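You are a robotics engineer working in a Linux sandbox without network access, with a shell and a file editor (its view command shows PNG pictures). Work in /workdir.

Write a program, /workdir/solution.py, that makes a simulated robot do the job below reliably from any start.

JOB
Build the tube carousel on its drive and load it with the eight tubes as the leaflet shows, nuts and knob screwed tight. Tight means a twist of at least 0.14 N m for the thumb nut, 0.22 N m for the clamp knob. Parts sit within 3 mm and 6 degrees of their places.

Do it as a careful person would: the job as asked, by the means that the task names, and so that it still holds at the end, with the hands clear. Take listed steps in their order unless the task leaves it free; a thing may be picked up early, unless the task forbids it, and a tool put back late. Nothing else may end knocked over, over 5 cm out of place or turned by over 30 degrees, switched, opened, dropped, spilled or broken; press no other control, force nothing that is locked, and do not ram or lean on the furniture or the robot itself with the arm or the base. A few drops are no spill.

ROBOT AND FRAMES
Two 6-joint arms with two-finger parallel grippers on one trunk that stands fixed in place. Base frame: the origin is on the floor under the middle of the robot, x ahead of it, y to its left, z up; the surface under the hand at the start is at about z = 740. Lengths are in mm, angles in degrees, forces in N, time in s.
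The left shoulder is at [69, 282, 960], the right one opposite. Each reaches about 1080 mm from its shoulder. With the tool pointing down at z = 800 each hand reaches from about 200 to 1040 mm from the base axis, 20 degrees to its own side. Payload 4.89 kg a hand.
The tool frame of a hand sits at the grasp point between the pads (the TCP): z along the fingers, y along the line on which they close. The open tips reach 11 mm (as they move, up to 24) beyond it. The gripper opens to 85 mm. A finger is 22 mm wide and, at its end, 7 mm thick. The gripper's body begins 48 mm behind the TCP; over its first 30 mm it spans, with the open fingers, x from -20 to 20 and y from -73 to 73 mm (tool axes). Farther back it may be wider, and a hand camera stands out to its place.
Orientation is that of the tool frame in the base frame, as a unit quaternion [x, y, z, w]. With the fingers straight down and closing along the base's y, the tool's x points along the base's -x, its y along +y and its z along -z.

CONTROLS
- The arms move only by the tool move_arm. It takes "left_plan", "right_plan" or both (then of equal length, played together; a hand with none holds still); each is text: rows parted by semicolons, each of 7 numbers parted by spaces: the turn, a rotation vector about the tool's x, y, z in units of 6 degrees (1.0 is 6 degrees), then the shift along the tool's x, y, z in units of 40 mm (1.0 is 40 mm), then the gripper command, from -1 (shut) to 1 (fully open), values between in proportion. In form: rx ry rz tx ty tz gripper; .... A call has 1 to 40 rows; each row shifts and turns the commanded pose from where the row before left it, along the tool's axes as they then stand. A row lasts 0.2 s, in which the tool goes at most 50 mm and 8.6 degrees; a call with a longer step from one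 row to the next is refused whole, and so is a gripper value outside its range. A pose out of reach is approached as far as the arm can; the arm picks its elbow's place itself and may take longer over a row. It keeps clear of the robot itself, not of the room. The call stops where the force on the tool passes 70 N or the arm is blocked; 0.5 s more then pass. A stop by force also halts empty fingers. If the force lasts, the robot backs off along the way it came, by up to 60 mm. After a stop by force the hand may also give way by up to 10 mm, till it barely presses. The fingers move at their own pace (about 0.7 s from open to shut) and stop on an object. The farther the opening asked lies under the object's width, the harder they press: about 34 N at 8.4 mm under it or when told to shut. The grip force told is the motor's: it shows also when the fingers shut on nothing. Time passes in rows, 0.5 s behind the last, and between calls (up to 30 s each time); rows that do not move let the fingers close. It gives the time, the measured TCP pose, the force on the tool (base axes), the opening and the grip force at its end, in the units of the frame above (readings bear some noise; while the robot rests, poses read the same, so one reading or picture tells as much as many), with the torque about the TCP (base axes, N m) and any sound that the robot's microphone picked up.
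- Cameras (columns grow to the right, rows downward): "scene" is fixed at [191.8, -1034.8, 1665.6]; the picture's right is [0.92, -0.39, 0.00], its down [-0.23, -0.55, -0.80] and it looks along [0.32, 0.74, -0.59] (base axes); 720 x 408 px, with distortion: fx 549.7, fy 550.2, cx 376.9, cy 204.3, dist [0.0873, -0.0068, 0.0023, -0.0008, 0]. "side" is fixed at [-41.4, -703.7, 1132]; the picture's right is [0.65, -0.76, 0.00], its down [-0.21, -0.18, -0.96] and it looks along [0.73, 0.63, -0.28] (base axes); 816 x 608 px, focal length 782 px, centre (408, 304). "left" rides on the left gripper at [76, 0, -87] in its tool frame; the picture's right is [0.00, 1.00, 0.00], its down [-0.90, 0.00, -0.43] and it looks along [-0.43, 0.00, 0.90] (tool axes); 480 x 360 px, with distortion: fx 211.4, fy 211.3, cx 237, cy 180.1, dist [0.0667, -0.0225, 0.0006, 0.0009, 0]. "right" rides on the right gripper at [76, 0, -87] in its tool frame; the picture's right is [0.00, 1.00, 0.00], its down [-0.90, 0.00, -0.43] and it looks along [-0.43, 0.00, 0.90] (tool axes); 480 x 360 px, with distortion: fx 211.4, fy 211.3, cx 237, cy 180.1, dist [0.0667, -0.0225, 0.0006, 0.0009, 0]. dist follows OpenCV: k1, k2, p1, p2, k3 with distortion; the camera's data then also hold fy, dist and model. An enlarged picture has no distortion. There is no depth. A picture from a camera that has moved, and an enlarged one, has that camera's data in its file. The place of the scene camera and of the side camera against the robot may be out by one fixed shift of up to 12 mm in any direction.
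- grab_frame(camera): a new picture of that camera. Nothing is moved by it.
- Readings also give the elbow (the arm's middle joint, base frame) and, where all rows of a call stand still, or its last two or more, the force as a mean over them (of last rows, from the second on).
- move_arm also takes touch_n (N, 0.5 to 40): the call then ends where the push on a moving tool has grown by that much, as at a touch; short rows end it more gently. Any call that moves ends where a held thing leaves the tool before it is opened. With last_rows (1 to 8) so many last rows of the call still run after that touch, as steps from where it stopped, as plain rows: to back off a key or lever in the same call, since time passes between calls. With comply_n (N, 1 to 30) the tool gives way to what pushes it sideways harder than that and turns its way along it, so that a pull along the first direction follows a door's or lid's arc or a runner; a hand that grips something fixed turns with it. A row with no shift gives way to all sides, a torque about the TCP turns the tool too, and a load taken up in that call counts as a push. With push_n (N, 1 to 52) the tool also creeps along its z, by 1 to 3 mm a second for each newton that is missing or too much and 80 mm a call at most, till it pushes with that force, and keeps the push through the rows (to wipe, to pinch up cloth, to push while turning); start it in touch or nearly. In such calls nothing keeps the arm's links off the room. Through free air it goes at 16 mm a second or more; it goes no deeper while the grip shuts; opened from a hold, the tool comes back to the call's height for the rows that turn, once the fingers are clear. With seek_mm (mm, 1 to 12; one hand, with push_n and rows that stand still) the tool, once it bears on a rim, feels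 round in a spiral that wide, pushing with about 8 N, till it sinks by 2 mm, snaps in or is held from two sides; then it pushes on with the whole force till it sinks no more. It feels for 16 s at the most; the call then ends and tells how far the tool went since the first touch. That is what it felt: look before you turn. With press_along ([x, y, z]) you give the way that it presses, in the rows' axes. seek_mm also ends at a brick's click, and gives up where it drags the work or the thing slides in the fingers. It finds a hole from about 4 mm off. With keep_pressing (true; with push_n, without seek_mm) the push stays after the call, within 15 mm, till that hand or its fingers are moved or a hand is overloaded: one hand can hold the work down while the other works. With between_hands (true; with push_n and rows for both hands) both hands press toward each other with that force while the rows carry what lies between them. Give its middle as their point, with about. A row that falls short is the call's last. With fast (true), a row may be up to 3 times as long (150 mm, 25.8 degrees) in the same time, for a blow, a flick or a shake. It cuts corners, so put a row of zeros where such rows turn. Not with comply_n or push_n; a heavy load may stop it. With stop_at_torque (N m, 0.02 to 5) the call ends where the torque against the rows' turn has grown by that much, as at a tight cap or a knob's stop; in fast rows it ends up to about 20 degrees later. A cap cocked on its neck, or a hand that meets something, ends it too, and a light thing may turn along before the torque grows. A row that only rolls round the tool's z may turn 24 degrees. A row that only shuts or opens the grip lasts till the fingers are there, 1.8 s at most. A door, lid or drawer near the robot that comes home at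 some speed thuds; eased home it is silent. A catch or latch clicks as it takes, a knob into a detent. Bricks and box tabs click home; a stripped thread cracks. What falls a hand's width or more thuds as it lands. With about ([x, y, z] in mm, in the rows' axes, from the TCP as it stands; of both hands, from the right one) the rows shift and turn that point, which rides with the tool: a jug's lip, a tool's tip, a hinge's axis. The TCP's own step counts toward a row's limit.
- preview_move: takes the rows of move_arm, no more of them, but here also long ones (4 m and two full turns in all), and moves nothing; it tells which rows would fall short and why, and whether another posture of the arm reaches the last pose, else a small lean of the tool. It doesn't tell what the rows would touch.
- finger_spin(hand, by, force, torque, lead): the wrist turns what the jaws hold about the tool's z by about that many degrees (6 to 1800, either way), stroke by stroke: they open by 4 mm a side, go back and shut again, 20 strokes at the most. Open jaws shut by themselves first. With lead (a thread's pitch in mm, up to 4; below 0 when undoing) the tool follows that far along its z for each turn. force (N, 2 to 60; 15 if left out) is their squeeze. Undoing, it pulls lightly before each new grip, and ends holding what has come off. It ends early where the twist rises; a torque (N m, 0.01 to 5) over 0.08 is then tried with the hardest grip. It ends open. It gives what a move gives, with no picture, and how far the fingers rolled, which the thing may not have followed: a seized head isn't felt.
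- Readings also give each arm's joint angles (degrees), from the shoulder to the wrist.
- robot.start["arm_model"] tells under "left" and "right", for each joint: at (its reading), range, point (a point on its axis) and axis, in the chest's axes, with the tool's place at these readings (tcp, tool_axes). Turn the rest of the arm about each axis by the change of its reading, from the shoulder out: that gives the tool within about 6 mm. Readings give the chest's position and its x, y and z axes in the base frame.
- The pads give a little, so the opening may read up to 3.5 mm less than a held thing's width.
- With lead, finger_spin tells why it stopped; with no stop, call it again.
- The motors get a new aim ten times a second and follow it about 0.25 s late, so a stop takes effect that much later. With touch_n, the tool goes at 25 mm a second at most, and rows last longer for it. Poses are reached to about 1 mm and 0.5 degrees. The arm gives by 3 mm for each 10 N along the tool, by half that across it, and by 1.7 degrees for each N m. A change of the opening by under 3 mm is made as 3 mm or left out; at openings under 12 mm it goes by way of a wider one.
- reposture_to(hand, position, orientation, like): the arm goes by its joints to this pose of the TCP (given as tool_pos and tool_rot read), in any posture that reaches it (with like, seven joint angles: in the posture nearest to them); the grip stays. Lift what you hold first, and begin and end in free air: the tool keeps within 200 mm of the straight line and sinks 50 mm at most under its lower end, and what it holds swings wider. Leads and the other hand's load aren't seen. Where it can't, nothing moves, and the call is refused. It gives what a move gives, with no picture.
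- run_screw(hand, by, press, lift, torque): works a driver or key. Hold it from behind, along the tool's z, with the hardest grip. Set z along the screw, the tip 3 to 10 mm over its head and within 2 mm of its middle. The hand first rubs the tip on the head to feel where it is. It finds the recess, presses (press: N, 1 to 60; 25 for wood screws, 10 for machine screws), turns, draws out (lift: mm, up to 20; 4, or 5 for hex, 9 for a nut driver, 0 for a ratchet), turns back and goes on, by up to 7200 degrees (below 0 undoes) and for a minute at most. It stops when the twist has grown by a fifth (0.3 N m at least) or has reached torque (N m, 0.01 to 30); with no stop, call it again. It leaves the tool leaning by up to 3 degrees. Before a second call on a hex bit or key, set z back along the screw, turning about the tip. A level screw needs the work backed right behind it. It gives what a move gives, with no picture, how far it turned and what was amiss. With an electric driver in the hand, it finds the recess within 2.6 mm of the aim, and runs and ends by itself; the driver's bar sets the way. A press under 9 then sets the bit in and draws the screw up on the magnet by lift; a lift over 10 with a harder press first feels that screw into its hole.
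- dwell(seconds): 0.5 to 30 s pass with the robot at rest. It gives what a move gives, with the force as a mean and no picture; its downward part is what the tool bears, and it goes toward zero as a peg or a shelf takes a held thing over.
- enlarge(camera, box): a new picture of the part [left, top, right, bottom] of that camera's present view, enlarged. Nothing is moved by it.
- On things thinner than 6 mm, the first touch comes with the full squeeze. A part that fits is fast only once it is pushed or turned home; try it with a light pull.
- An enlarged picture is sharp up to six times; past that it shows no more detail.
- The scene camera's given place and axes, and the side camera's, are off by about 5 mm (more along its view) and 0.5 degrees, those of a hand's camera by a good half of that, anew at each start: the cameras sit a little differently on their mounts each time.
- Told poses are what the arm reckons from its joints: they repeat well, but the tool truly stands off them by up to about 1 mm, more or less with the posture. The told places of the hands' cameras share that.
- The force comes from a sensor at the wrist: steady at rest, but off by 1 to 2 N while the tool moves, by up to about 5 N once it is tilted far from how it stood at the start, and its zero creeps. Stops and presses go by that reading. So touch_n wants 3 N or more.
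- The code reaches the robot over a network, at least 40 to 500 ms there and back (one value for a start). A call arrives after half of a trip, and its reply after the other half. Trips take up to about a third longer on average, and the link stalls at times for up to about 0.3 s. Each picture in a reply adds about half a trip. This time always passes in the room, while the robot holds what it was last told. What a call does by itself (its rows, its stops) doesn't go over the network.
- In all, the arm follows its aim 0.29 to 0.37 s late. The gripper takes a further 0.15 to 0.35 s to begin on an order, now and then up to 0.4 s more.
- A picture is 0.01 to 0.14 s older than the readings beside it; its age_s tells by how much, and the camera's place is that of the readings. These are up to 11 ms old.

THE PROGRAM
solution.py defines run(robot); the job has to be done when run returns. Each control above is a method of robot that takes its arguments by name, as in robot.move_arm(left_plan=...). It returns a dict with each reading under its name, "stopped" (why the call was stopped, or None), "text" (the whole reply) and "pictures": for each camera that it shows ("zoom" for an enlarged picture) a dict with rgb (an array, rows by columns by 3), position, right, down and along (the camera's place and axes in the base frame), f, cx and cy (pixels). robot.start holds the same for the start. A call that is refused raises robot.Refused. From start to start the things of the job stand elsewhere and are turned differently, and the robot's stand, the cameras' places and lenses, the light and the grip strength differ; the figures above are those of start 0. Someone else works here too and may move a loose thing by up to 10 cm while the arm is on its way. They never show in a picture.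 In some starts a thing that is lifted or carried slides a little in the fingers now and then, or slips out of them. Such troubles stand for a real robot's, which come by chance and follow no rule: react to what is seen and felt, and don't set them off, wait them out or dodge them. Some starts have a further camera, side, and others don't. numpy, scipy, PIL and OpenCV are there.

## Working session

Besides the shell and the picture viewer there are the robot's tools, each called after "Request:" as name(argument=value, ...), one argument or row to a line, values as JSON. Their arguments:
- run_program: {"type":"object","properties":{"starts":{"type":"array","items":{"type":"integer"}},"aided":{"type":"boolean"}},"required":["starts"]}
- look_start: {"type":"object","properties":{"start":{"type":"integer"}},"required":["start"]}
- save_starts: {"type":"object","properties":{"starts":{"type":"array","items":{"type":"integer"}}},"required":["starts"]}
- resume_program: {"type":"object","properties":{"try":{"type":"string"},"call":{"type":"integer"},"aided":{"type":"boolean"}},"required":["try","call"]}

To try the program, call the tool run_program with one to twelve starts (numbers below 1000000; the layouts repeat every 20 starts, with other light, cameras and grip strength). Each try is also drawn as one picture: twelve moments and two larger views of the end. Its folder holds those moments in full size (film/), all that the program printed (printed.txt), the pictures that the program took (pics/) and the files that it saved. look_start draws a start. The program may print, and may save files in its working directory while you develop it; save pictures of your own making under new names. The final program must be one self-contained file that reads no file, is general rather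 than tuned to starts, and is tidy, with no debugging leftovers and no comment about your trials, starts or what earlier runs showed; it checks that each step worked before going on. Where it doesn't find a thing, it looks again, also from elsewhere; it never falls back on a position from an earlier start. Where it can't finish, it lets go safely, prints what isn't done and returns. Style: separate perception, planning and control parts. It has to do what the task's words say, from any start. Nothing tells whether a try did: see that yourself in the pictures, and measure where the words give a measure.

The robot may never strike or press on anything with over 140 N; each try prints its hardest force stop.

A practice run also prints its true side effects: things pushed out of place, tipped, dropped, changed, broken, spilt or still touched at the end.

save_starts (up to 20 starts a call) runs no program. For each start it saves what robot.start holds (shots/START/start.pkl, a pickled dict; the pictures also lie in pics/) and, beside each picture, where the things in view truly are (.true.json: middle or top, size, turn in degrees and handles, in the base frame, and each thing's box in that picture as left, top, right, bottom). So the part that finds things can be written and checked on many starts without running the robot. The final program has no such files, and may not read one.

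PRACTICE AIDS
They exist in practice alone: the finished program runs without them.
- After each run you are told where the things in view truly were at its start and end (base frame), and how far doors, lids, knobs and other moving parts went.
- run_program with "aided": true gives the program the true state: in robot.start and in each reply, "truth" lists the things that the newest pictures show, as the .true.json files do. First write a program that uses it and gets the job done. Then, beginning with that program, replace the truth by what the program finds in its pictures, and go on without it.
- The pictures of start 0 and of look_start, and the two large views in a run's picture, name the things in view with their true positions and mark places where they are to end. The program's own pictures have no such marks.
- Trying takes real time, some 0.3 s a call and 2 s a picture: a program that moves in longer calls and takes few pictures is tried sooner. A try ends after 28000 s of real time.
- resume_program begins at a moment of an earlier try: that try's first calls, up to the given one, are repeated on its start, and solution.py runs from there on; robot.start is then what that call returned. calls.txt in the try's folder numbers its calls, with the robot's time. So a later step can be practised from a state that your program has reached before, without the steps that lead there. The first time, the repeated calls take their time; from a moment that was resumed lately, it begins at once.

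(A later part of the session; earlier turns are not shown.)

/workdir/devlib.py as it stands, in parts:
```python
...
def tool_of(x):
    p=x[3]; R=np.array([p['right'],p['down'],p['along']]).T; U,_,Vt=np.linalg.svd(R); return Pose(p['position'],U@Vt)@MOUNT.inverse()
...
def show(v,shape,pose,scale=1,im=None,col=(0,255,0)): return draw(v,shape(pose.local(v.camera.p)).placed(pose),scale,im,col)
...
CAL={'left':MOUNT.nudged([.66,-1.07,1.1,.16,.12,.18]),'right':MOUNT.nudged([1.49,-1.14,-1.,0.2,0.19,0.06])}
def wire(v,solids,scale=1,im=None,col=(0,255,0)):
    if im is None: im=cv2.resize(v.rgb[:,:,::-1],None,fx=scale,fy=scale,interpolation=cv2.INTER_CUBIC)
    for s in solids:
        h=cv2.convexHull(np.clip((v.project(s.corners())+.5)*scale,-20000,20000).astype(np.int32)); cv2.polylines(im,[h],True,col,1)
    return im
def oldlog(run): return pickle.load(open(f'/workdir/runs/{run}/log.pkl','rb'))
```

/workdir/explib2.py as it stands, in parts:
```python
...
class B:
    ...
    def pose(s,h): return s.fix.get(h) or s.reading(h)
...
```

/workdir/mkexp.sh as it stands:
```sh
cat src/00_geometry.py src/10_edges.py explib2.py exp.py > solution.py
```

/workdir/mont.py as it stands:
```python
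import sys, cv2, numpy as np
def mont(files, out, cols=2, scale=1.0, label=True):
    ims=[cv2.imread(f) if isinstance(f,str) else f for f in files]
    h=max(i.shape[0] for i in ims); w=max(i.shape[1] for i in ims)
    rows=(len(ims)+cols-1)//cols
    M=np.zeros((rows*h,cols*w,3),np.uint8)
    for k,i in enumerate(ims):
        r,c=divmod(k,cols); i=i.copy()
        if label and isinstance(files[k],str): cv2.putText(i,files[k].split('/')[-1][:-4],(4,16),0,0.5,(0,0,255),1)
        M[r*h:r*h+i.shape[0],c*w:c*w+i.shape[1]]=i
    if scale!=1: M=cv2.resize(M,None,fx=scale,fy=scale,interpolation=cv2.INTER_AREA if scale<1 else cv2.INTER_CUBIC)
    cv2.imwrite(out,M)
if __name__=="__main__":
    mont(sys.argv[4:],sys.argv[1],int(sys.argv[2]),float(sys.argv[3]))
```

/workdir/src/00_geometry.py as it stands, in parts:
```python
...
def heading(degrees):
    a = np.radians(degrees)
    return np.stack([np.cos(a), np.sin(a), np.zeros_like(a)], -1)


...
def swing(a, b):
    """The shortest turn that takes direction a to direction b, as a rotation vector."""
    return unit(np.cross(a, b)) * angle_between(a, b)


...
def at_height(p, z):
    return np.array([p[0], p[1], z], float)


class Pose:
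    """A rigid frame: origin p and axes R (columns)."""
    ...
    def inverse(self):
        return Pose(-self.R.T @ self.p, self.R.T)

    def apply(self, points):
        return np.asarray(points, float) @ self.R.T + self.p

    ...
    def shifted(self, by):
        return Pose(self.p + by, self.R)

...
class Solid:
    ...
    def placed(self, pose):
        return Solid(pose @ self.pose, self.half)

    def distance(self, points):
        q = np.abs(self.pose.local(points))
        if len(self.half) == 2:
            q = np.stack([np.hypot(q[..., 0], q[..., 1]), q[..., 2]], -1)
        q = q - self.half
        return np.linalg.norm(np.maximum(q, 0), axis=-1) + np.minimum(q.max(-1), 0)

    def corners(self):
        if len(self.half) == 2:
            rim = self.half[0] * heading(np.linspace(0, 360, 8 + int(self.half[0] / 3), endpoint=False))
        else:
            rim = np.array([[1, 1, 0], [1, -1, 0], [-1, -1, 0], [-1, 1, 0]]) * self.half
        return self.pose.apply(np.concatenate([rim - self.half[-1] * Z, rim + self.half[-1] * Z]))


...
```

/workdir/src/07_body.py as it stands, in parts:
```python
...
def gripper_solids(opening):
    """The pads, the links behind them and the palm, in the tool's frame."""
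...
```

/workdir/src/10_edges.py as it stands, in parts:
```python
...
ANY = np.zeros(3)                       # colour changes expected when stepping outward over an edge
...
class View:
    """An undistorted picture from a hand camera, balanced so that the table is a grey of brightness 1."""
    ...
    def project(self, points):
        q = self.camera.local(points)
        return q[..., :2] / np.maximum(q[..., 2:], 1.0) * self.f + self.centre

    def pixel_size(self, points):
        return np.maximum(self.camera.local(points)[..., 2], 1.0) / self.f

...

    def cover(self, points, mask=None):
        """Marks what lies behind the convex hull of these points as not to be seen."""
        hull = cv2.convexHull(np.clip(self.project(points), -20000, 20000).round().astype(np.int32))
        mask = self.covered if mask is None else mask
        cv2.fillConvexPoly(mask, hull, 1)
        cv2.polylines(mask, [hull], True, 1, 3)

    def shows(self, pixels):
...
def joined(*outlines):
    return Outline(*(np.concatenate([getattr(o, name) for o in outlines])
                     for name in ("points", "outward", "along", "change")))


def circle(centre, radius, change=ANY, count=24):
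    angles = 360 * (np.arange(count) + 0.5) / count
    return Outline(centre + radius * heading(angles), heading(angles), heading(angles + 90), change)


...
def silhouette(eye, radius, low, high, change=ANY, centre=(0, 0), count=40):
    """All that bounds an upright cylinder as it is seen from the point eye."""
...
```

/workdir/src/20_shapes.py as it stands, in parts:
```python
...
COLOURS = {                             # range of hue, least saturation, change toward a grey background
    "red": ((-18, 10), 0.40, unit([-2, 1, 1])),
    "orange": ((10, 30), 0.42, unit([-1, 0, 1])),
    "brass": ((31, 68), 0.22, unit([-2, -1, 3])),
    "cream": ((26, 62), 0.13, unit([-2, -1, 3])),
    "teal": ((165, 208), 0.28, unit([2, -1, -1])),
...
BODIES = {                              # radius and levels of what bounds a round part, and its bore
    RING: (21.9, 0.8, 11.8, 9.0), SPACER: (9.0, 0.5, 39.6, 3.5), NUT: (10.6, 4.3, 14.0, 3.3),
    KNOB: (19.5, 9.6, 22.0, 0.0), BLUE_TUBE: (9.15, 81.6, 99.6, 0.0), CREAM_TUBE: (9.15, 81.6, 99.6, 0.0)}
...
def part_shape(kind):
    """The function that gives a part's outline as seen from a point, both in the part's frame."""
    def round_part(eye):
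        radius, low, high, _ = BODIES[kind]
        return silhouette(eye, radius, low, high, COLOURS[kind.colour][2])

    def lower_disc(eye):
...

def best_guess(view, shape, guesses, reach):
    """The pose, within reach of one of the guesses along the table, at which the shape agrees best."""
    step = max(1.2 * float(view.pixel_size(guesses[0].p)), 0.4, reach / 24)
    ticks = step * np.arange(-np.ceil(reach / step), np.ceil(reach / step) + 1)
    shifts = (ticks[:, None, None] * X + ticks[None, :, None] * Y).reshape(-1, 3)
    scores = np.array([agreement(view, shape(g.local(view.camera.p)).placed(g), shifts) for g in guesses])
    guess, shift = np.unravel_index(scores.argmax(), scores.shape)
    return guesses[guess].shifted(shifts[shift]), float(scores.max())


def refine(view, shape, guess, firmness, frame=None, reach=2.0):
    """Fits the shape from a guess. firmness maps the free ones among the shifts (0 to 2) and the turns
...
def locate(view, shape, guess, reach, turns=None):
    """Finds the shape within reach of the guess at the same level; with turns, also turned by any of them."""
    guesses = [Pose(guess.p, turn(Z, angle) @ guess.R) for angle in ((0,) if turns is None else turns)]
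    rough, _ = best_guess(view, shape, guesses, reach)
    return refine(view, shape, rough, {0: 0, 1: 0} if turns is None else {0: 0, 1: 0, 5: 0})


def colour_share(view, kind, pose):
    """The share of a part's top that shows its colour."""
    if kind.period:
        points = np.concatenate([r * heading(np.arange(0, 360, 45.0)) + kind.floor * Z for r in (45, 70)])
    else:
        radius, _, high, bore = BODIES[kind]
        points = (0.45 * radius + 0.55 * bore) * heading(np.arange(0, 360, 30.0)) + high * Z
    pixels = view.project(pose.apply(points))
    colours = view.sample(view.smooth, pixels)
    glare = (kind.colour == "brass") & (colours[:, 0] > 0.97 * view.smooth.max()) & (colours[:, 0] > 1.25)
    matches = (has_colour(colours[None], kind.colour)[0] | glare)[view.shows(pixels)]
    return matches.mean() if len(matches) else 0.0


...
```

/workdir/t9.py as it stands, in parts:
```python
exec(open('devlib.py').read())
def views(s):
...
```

View /workdir/view/a.png

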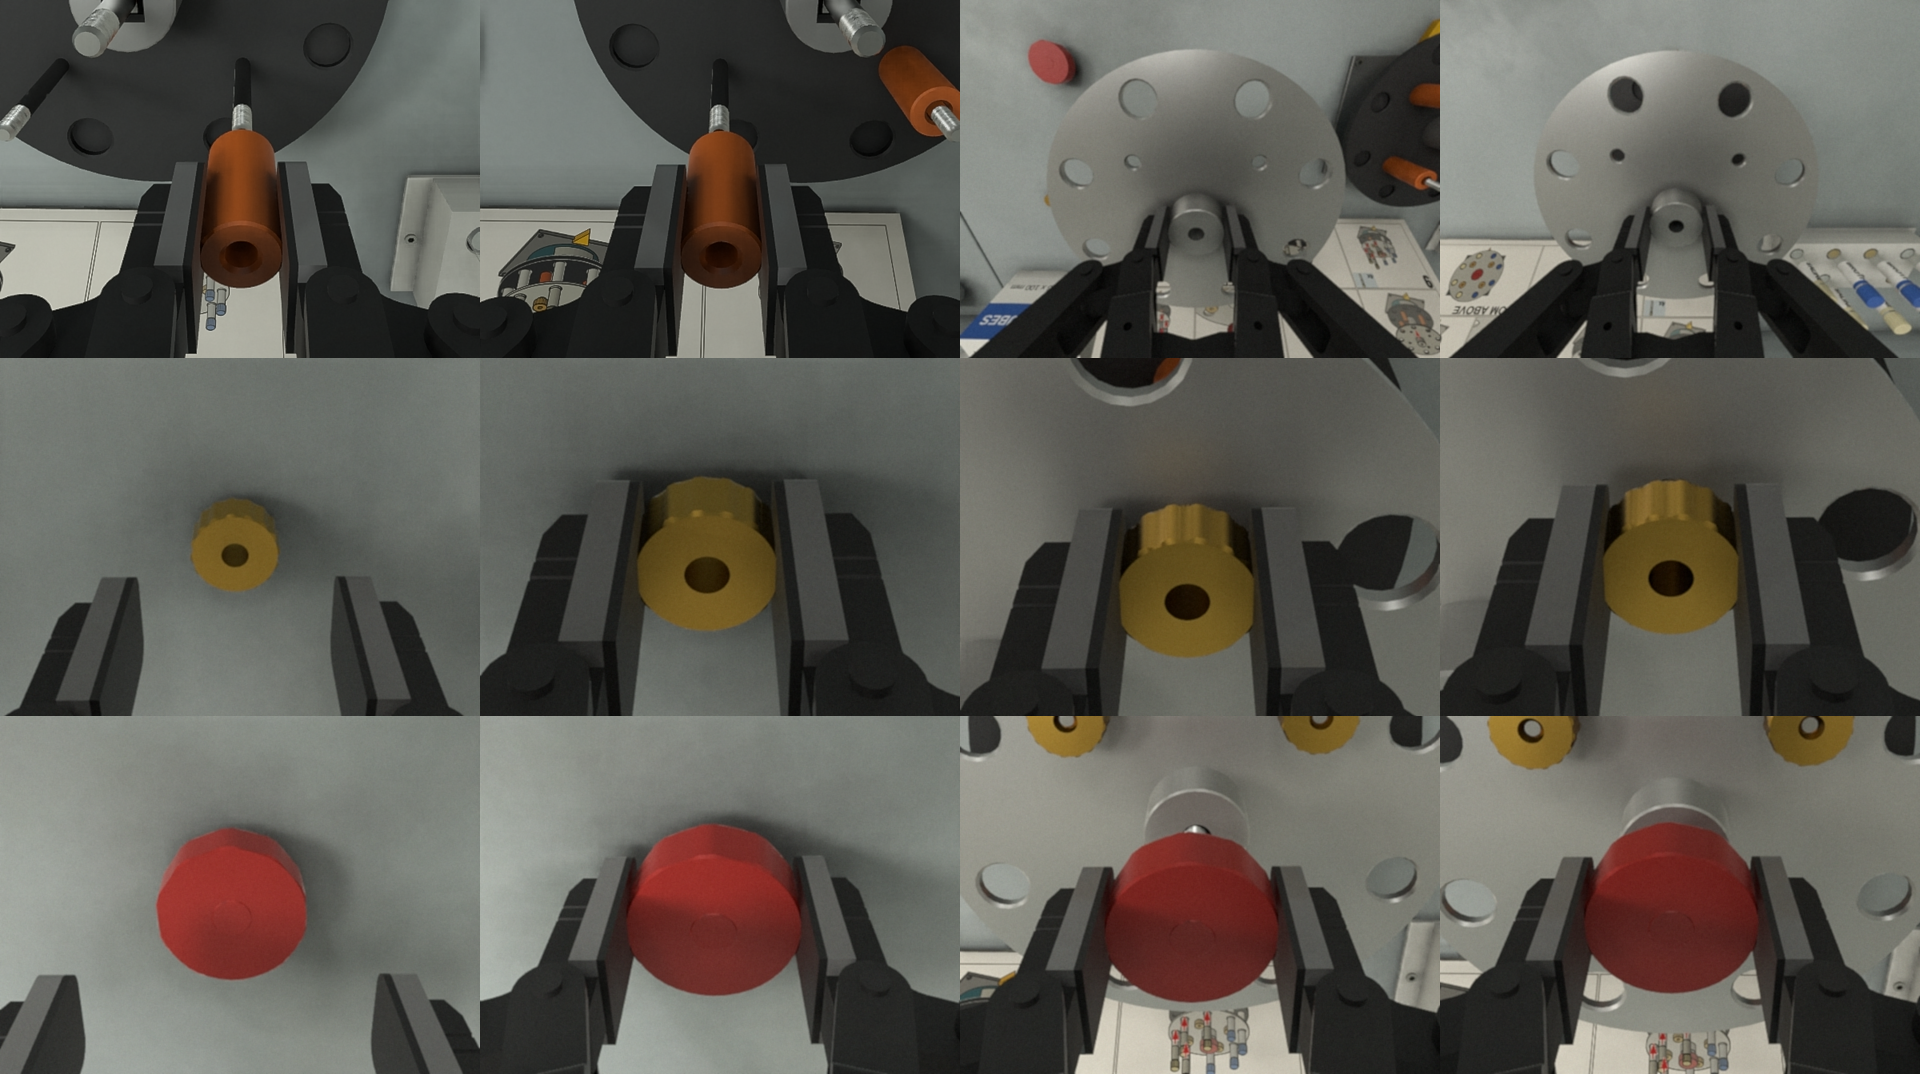

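```bash
cd /workdir && python3 - <<'EOF'
import re
p='src/00_geometry.py'; s=open(p).read()
s=s.replace('''    def corners(self):
        if len(self.half) == 2:
            rim = self.half[0] * heading(np.linspace(0, 360, 8 + int(self.half[0] / 3), endpoint=False))
        else:
            rim = np.array([[1, 1, 0], [1, -1, 0], [-1, -1, 0], [-1, 1, 0]]) * self.half
        return self.pose.apply(np.concatenate([rim - self.half[-1] * Z, rim + self.half[-1] * Z]))
''','''    def blocks(self, eye, points):
        """Whether it stands between the eye and any of the points."""
        count = int(np.linalg.norm(np.mean(points, 0) - eye) / 3) + 2
        return self.distance(eye + np.linspace(0, 1, count)[:, None, None] * (points - eye)).min() < 0

    def hull(self, spacing=np.inf):
        """Points on its surface: those that span it, and more if they are to lie closer than spacing."""
        ticks = [np.linspace(-h, h, int(2 * h / spacing) + 2) for h in self.half]
        if len(self.half) == 2:
            rim = self.half[0] * heading(np.linspace(0, 360, 10 + int(self.half[0] / 2), endpoint=False))
            return self.pose.apply(np.concatenate([rim + z * Z for z in ticks[1]]))
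        grid = np.stack(np.meshgrid(*ticks), -1).reshape(-1, 3)
        return self.pose.apply(grid[np.isclose(np.abs(grid), self.half).any(1)])
''')
open(p,'w').write(s)
p='src/10_edges.py'; s=open(p).read()
s=s.replace('''    def cover(self, points, mask=None):
        """Marks what lies behind the convex hull of these points as not to be seen."""
        hull = cv2.convexHull(np.clip(self.project(points), -20000, 20000).round().astype(np.int32))
        mask = self.covered if mask is None else mask
        cv2.fillConvexPoly(mask, hull, 1)
        cv2.polylines(mask, [hull], True, 1, 3)
''','''    def cover(self, solids):
        """Marks the pixels behind these solids as not to be used."""
        for solid in solids:
            hull = cv2.convexHull(np.clip(self.project(solid.hull()), -20000, 20000).round().astype(np.int32))
            cv2.fillConvexPoly(self.covered, hull, 1)
            cv2.polylines(self.covered, [hull], True, 1, 3)
''')
open(p,'w').write(s)
p='src/20_shapes.py'; s=open(p).read()
s=s.replace('''def best_guess(view, shape, guesses, reach):
    """The pose, within reach of one of the guesses along the table, at which the shape agrees best."""
    step = max(1.2 * float(view.pixel_size(guesses[0].p)), 0.4, reach / 24)
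    ticks = step * np.arange(-np.ceil(reach / step), np.ceil(reach / step) + 1)
    shifts = (ticks[:, None, None] * X + ticks[None, :, None] * Y).reshape(-1, 3)
''','''def best_guess(view, shape, guesses, reach, directions=(X, Y)):
    """The pose, within reach of one of the guesses along the directions, at which the shape agrees best."""
    step = max(1.2 * float(view.pixel_size(guesses[0].p)), 0.4, reach / 24)
    ticks = step * np.arange(-np.ceil(reach / step), np.ceil(reach / step) + 1)
    shifts = np.stack(np.meshgrid(*[ticks] * len(directions)), -1).reshape(-1, len(directions)) @ directions
''')
s=s.replace('''def colour_share(''','''def locate_in_grip(view, kind, guess):
    """Finds a part that may have slid down between the pads and swung about the line on which they close."""
    shape = part_shape(kind)
    rough, _ = best_guess(view, shape, [guess.shifted(-6 * Z)], 10, [Z])
    grip = Pose(rough.apply(kind.grip_level * Z), view.tool.R)
    return refine(view, shape, rough, {0: 0.25, 1: 0.2, 2: 0.05, 3: 0.6, 4: 0.15, 5: 0.15}, grip, reach=3)


def colour_share(''')
s=s.replace('''        radius, low, high, _ = BODIES[kind]
        return silhouette(eye, radius, low, high, COLOURS[kind.colour][2])
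''','''        radius, low, high, bore = BODIES[kind]
        body = silhouette(eye, radius, low, high, COLOURS[kind.colour][2])
        return joined(body, circle(high * Z, bore, ANY, 14)) if bore else body
''')
s=s.replace("SPACER: (9.0, 0.5, 39.6, 3.5)","SPACER: (9.0, 0.5, 39.6, 4.5)")
open(p,'w').write(s)
s=open('devlib.py').read().replace('s.corners()','s.hull()'); open('devlib.py','w').write(s)
EOF
cat > t10.py <<'EOF'
exec(open('devlib.py').read())
A,B,C=oldlog('008_start0'),oldlog('009_start0'),oldlog('011_start0')
W={'left':(105,112,108),'right':(125,132,128)}
ims=[]
def V(x): return View(x[3],tool_of(x),CAL[x[1]],W[x[1]])
def desc(P,tool):
    h=tool.inverse()@P; return '%s tilt %s yaw %.2f'%(h.p,swing(-Z,h.axis),h.yaw)
for kind,xs in ((UPPER_DISC,(A[5],A[6],A[7])),(NUT,(B[9],B[10],B[11])),(KNOB,(C[12],C[13],C[14])),(SPACER,A[:4])):
    H=None
    for x in xs:
        v=V(x); w=max(x[2][x[1]+'_width'],kind.grip_width)
        if kind.period: v.cover([s.placed(v.tool) for s in gripper_solids(w)])
        if H is None:
            z=v.tool.p[2]-(kind.grip_level+kind.grip_depth)
            if kind is not SPACER and v.tool.p[2]<800: z=740
            g=Pose(at_height(v.tool.p,z))
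            s=locate(v,part_shape(kind),g,4,np.arange(0,90,3.) if kind.period else None); H=v.tool.inverse()@s.pose
            print(kind.name,'level fit',desc(s.pose,v.tool),'q %.2f v %.2f'%(s.quality,s.visible),v.tool.p)
        t=time.time(); s=locate_in_grip(v,kind,v.tool@H); print('   ',x[0],desc(s.pose,v.tool),'q %.2f v %.2f'%(s.quality,s.visible),'%.2f s'%(time.time()-t))
        ims.append(show(v,part_shape(kind),s.pose))
mont(ims[:12],'view/a.png',4,1)
EOF
python3 t10.py
```

```text
upper disc level fit [-1.58 -0.27 29.  ] tilt [-0.01  0.09  0.  ] yaw -179.88 q 0.52 v 0.60 [ 692.14 -252.64  925.12]
    up0 [-1.23  0.03 31.04] tilt [ 0.06  0.27 -0.  ] yaw -179.64 q 0.66 v 0.61 0.02 s
    up1 [-1.1   0.06 37.89] tilt [-0.02  0.8   0.  ] yaw -177.98 q 0.69 v 0.67 0.02 s
    up2 [-0.94 -0.05 37.66] tilt [-0.19  1.09  0.  ] yaw -177.76 q 0.66 v 0.68 0.02 s
thumb nut level fit [-0.51  0.02 25.91] tilt [ 0.   -0.06  0.  ] yaw 179.55 q 0.75 v 1.00 [439.9  -33.19 765.91]
    nutheld [-1.26 -0.05 27.07] tilt [ 0.02  0.78 -0.  ] yaw 179.55 q 0.77 v 1.00 0.01 s
    nutover [-0.65  0.04 26.56] tilt [ 0.   1.2 -0. ] yaw 179.56 q 0.77 v 1.00 0.01 s
    nutdown [-0.65 -0.01 26.53] tilt [ 0.    1.13 -0.  ] yaw 179.56 q 0.77 v 1.00 0.01 s
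clamp knob level fit [-0.36  0.07 27.79] tilt [-0.21 -0.01  0.  ] yaw 179.98 q 0.93 v 1.00 [ 600.29 -403.34  767.79]
    knobheld [-1.2   0.1  28.58] tilt [-0.2  -0.54  0.  ] yaw 179.99 q 0.98 v 1.00 0.01 s
    knobover [-0.88 -0.11 29.26] tilt [-0.2  -0.29  0.  ] yaw 179.99 q 0.93 v 1.00 0.01 s
    knobdown [-1.1  -0.05 29.28] tilt [-0.23 -0.59  0.  ] yaw 179.98 q 0.98 v 1.00 0.01 s
spacer level fit [ 0.72 -0.87 40.  ] tilt [-0.14  0.26  0.  ] yaw -179.99 q 0.54 v 1.00 [699.29  26.41 906.05]
    sp [-0.15 -0.07 40.62] tilt [-0.73 -0.77  0.  ] yaw 179.93 q 0.58 v 1.00 0.01 s
    sp [-0.07 -0.01 40.81] tilt [-0.74 -1.73  0.  ] yaw 179.90 q 0.61 v 1.00 0.01 s
    sp [ 4.83 -0.02 42.25] tilt [-0.11  0.27  0.  ] yaw 179.93 q 0.66 v 1.00 0.01 s
    sp [ 2.94 -0.04 48.95] tilt [-0.05 -0.9   0.  ] yaw 180.00 q 0.53 v 1.00 0.01 s
```

View /workdir/view/a.png

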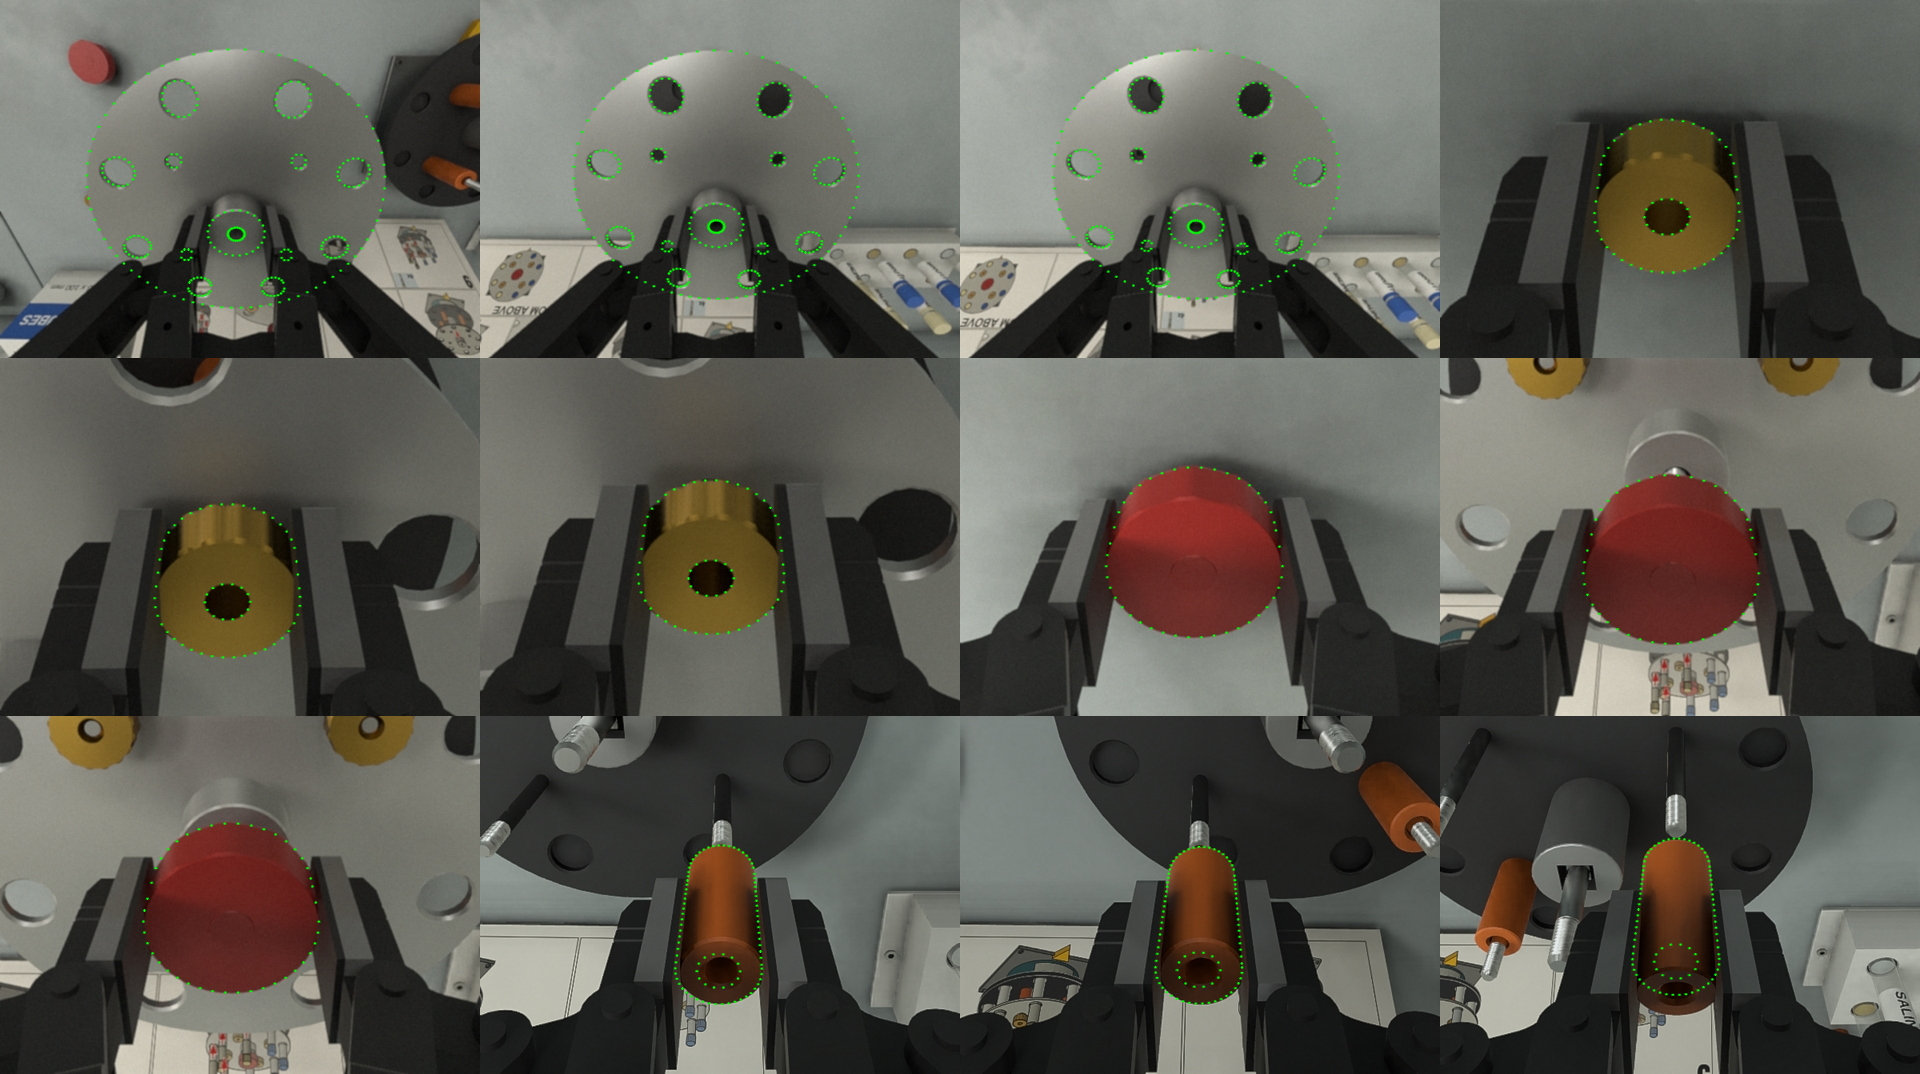

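```bash
cd /workdir && sed -n '/^def run/,$p' runs/011_start0/solution.py; cat runs/011_start0/printed.txt | cut -c1-420 | tail -22; cat runs/011_start0/pics/207_zoom.json; python3 -c "
import pickle; d=pickle.load(open('shots/3/start.pkl','rb')); print({k:v for k,v in d['pictures']['left'].items() if k!='rgb'}); print([k for k in d]); print(d['left_tool_pos'],d['right_tool_pos'])
for s in range(20):
    d=pickle.load(open(f'shots/{s}/start.pkl','rb')); p=d['pictures']['left']; print(s,d['left_tool_pos'],d['right_tool_pos'],p['f'],p['cx'],p['cy'],p.get('dist'))
"
```

```text
def run(robot):
    b=B(robot); h='right'; D=np.array([664.2,-9.65,0])
    def roll(deg,**kw):
        n=int(np.ceil(abs(deg)/24)); b.last=robot.move_arm(**{h+'_plan':';'.join(['0 0 %.5f 0 0 0 %.4f'%(deg/n/6,b.g[h])]*n)},**kw); b.fix.clear()
    def q6(): return b.last[h+'_joint angles'][-1]
    try:
        P=(465,59); S=D+50*heading(224.2)
        b.go(h,b.pose(h).shifted(50*Z),g=G(32))
        b.go(h,dn(*P,900),g=G(40)); b.exact(h,dn(*P,800),tail=2); b.exact(h,dn(*P,766),tail=2); b.still(h,-1); b.rep(h,'grip')
        b.go(h,dn(*P,900))
        b.exact(h,dn(*S[:2],900),tail=2); b.zoom(h,[*S[:2],852],4,'stud'); b.exact(h,dn(*S[:2],886),tail=2); print(b.pose(h).p-S); b.zoom(h,[*S[:2],862],4,'nutover')
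        b.go(h,dn(*S[:2],860),touch_n=5); b.rep(h,'down'); b.zoom(h,[*S[:2],855],4,'nutdown')
        b.still(h,G(17)); print(q6())
        for i in range(8):
            roll(165-q6(),stop_at_torque=0.1); b.rep(h,'fwd %.0f'%q6()); done=b.last['stopped']
            b.still(h,G(29)); b.zoom(h,[*S[:2],850],4,'s')
            if done: break
            roll(-165-q6()); b.last=robot.move_arm(**{h+'_plan':'0 0 0 0 0 %.4f %.4f'%(0.9/40,b.g[h])}); b.still(h,G(17)); b.rep(h,'back %.0f'%q6())
        roll(-q6())
        b.last=robot.finger_spin(hand=h,by=720,lead=1,torque=0.2); b.rep(h,'spin'); b.fix.clear()
        b.go(h,b.pose(h).shifted(50*Z),g=G(32))
        P=(600.5,-403.7)
        b.go(h,dn(*P,900),g=G(60)); b.exact(h,dn(*P,820),tail=2); b.zoom(h,[*P,755],3,'knob'); b.exact(h,dn(*P,768),tail=2); b.still(h,-1); b.rep(h,'grip'); b.zoom(h,[*P,755],2.5,'knobheld')
        b.go(h,dn(*P,925)); b.exact(h,dn(*D[:2],925),tail=2); b.exact(h,dn(*D[:2],908),tail=2); print(b.pose(h).p); b.zoom(h,[*D[:2],890],2.5,'knobover')
        b.go(h,dn(*D[:2],880),touch_n=5); b.rep(h,'down'); b.zoom(h,[*D[:2],880],2.5,'knobdown')
        b.still(h,G(35)); print(q6())
        for i in range(12):
            roll(165-q6(),stop_at_torque=0.12); b.rep(h,'fwd %.0f'%q6()); done=b.last['stopped']
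            b.still(h,G(47)); b.zoom(h,[*D[:2],875],2.5,'k')
            if done: break
            roll(-165-q6()); b.last=robot.move_arm(**{h+'_plan':'0 0 0 0 0 %.4f %.4f'%(1.1/40,b.g[h])}); b.still(h,G(35)); b.rep(h,'back %.0f'%q6())
        roll(-q6())
        b.last=robot.finger_spin(hand=h,by=720,lead=1.25,torque=0.32); b.rep(h,'spin'); b.fix.clear()
        b.go(h,b.pose(h).shifted(50*Z),g=1); b.zoom(h,[*D[:2],850],1,'all')
    finally: b.save()
fwd -82 452.2 p [628.7, -45.6, 865.0] yaw 104.4 F [0.2, -1.6, 0.0] T [-0.14, -0.16, -0.08] w 20.4 19.2 ['stopped in row 5 (right hand): the torque grew by the amount asked; the commanded pose is now the measured one']
spin 468.3 p [627.0, -44.6, 864.6] yaw -1.1 F [-0.8, 0.2, 0.1] T [-0.06, -0.12, -0.01] w 32.4 0.0 ['fingers rolled: 9.0', 'strokes: 2', 'stopped: the twist at the wrist rose to the torque asked for']
grip 476.9 p [600.9, -403.4, 768.1] yaw -0.0 F [-0.5, -0.3, 0.7] T [0.03, -0.04, -0.01] w 39.6 33.2 []
[663.69  -9.95 908.29]
down 484.7 p [664.1, -9.9, 894.1] yaw 0.0 F [-1.1, -0.2, 1.2] T [0.0, -0.09, 0.01] w 39.6 33.8 ["stopped in row 1 (right hand): the force on the tool changed by as much as was asked; the commanded pose now lies on the row's line, as far along as the tool got"]
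23.5
fwd 165 488.6 p [664.0, -10.0, 893.6] yaw -141.4 F [-4.8, -1.2, -0.9] T [-0.07, -0.08, 0.05] w 39.6 20.5 []
back -165 496.6 p [665.2, -9.8, 893.2] yaw -171.3 F [-0.5, 0.0, 0.2] T [-0.07, -0.08, 0.0] w 39.6 19.8 []
fwd 165 500.7 p [665.0, -9.5, 891.9] yaw -141.6 F [-3.5, 1.3, 0.5] T [-0.03, -0.17, 0.03] w 39.6 19.7 []
back -165 508.5 p [665.7, -9.5, 892.1] yaw -171.5 F [-0.8, 0.1, 0.3] T [-0.03, -0.11, -0.02] w 39.6 19.3 []
fwd 165 512.4 p [665.0, -9.2, 890.8] yaw -141.4 F [-0.5, 3.1, 0.7] T [0.0, -0.23, 0.04] w 39.6 18.9 []
back -165 519.5 p [665.0, -9.9, 890.7] yaw -171.4 F [-0.6, 0.0, 0.1] T [-0.03, -0.05, 0.01] w 39.6 18.7 []
fwd 165 523.0 p [664.9, -9.5, 889.3] yaw -141.6 F [-3.7, 0.2, 0.1] T [-0.05, -0.17, 0.04] w 39.6 18.3 []
back -165 530.1 p [665.2, -9.7, 890.1] yaw -171.5 F [-0.8, -0.1, 0.1] T [-0.01, -0.12, -0.01] w 39.6 18.7 []
fwd 165 534.0 p [664.9, -9.4, 888.6] yaw -141.2 F [0.5, 3.7, -0.2] T [-0.13, -0.06, 0.02] w 39.6 18.3 []
back -165 541.2 p [665.6, -9.6, 888.9] yaw -171.6 F [-0.8, 0.6, 0.0] T [-0.05, -0.11, -0.02] w 39.6 19.8 []
fwd 165 546.3 p [665.0, -9.4, 887.7] yaw -141.2 F [0.3, 2.8, 0.3] T [-0.05, -0.09, 0.04] w 39.6 19.3 []
back -165 553.4 p [665.3, -9.7, 887.6] yaw -171.6 F [-0.4, 0.8, 0.6] T [-0.08, -0.03, 0.02] w 39.6 19.3 []
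fwd 165 557.7 p [664.9, -9.3, 886.3] yaw -141.6 F [-1.5, 3.7, 0.7] T [-0.06, -0.15, 0.04] w 39.6 18.7 []
back -165 565.0 p [665.7, -10.0, 886.4] yaw -171.7 F [-0.9, 0.5, 0.1] T [-0.05, -0.14, -0.01] w 39.6 18.9 []
fwd -102 566.4 p [664.8, -10.9, 885.8] yaw 125.1 F [-0.7, 0.9, 0.4] T [-0.2, -0.1, -0.08] w 38.4 16.8 ['stopped in row 5 (right hand): the torque grew by the amount asked; the commanded pose is now the measured one']
spin 584.2 p [664.6, -10.1, 886.1] yaw -1.4 F [-0.6, 0.0, 0.1] T [-0.04, -0.08, -0.01] w 59.6 0.1 ['fingers rolled: 8.0', 'strokes: 2', 'stopped: the twist at the wrist rose to the torque asked for']
{"position": [557.9, 59.3, 952.5], "right": [0.3862, 0.9223, -0.0157], "down": [0.8293, -0.3397, 0.4437], "along": [0.4039, -0.1844, -0.896], "f": 849.8, "cx": 259.7, "cy": 24.3, "age_s": 0.039}{'position': array([ 425.1,  415.4, 1176.5]), 'right': array([7.e-04, 1.e+00, 7.e-04]), 'down': array([ 9.015e-01, -8.000e-04,  4.328e-01]), 'along': array([ 4.328e-01,  4.000e-04, -9.015e-01]), 'f': 211.4, 'cx': 237.0, 'cy': 180.1, 'fy': 211.3, 'dist': array([ 0.0667, -0.0225,  0.0006,  0.0009,  0.    ]), 'model': 'radial', 'age_s': 0.049}
['stopped', 'text', 'clock', 'left_tool_pos', 'left_tool_rot', 'left_force', 'left_ft_torque', 'left_width', 'left_finger_force', 'left_joint angles', 'left_elbow', 'right_tool_pos', 'right_tool_rot', 'right_force', 'right_ft_torque', 'right_width', 'right_finger_force', 'right_joint angles', 'right_elbow', 'chest position', 'chest axes', 'pictures', 'arm_model']
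[501.7, 414.9, 1089.6] [559.0, -39.5, 1078.6]
0 [551.0, 318.4, 1068.3] [545.6, -129.0, 1054.1] 211.4 237.0 180.1 [ 0.0667 -0.0225  0.0006  0.0009  0.    ]
1 [590.1, 381.7, 1053.8] [549.1, -113.1, 1083.2] 211.4 237.0 180.1 [ 0.0667 -0.0225  0.0006  0.0009  0.    ]
2 [501.2, 506.0, 1141.1] [559.8, 21.4, 1059.4] 211.4 237.0 180.1 [ 0.0667 -0.0225  0.0006  0.0009  0.    ]
3 [501.7, 414.9, 1089.6] [559.0, -39.5, 1078.6] 211.4 237.0 180.1 [ 0.0667 -0.0225  0.0006  0.0009  0.    ]
4 [506.7, 390.3, 1092.8] [543.8, -134.1, 1139.6] 211.4 237.0 180.1 [ 0.0667 -0.0225  0.0006  0.0009  0.    ]
5 [553.7, 370.6, 1121.2] [540.9, -146.4, 1100.1] 211.4 237.0 180.1 [ 0.0667 -0.0225  0.0006  0.0009  0.    ]
6 [453.8, 329.4, 1050.2] [546.1, -127.6, 1076.4] 211.4 237.0 180.1 [ 0.0667 -0.0225  0.0006  0.0009  0.    ]
7 [491.3, 268.9, 1091.8] [539.5, -151.5, 1091.1] 211.4 237.0 180.1 [ 0.0667 -0.0225  0.0006  0.0009  0.    ]
8 [673.9, 393.8, 1060.9] [654.9, -185.9, 1052.5] 211.4 237.0 180.1 [ 0.0667 -0.0225  0.0006  0.0009  0.    ]
9 [561.8, 289.2, 1085.6] [524.6, -196.5, 1093.8] 211.4 237.0 180.1 [ 0.0667 -0.0225  0.0006  0.0009  0.    ]
10 [419.9, 371.1, 1076.4] [560.4, -19.4, 1072.4] 211.4 237.0 180.1 [ 0.0667 -0.0225  0.0006  0.0009  0.    ]
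11 [592.6, 387.6, 1143.3] [541.8, -145.8, 1082.3] 211.4 237.0 180.1 [ 0.0667 -0.0225  0.0006  0.0009  0.    ]
12 [593.3, 309.0, 1061.1] [545.9, -126.8, 1118.8] 211.4 237.0 180.1 [ 0.0667 -0.0225  0.0006  0.0009  0.    ]
13 [578.6, 368.2, 1128.7] [556.2, -67.7, 1103.0] 211.4 237.0 180.1 [ 0.0667 -0.0225  0.0006  0.0009  0.    ]
14 [594.8, 403.7, 1079.6] [524.3, -199.1, 1140.2] 211.4 237.0 180.1 [ 0.0667 -0.0225  0.0006  0.0009  0.    ]
15 [638.1, 324.2, 1128.5] [538.2, -156.1, 1081.2] 211.4 237.0 180.1 [ 0.0667 -0.0225  0.0006  0.0009  0.    ]
16 [408.0, 384.5, 1112.4] [560.5, -8.8, 1042.5] 211.4 237.0 180.1 [ 0.0667 -0.0225  0.0006  0.0009  0.    ]
17 [593.4, 391.3, 1123.1] [580.4, -131.2, 1108.1] 211.4 237.0 180.1 [ 0.0667 -0.0225  0.0006  0.0009  0.    ]
18 [496.4, 378.4, 1052.9] [547.6, -119.8, 1132.6] 211.4 237.0 180.1 [ 0.0667 -0.0225  0.0006  0.0009  0.    ]
19 [407.6, 383.6, 1145.6] [548.7, -114.4, 1064.5] 211.4 237.0 180.1 [ 0.0667 -0.0225  0.0006  0.0009  0.    ]
```

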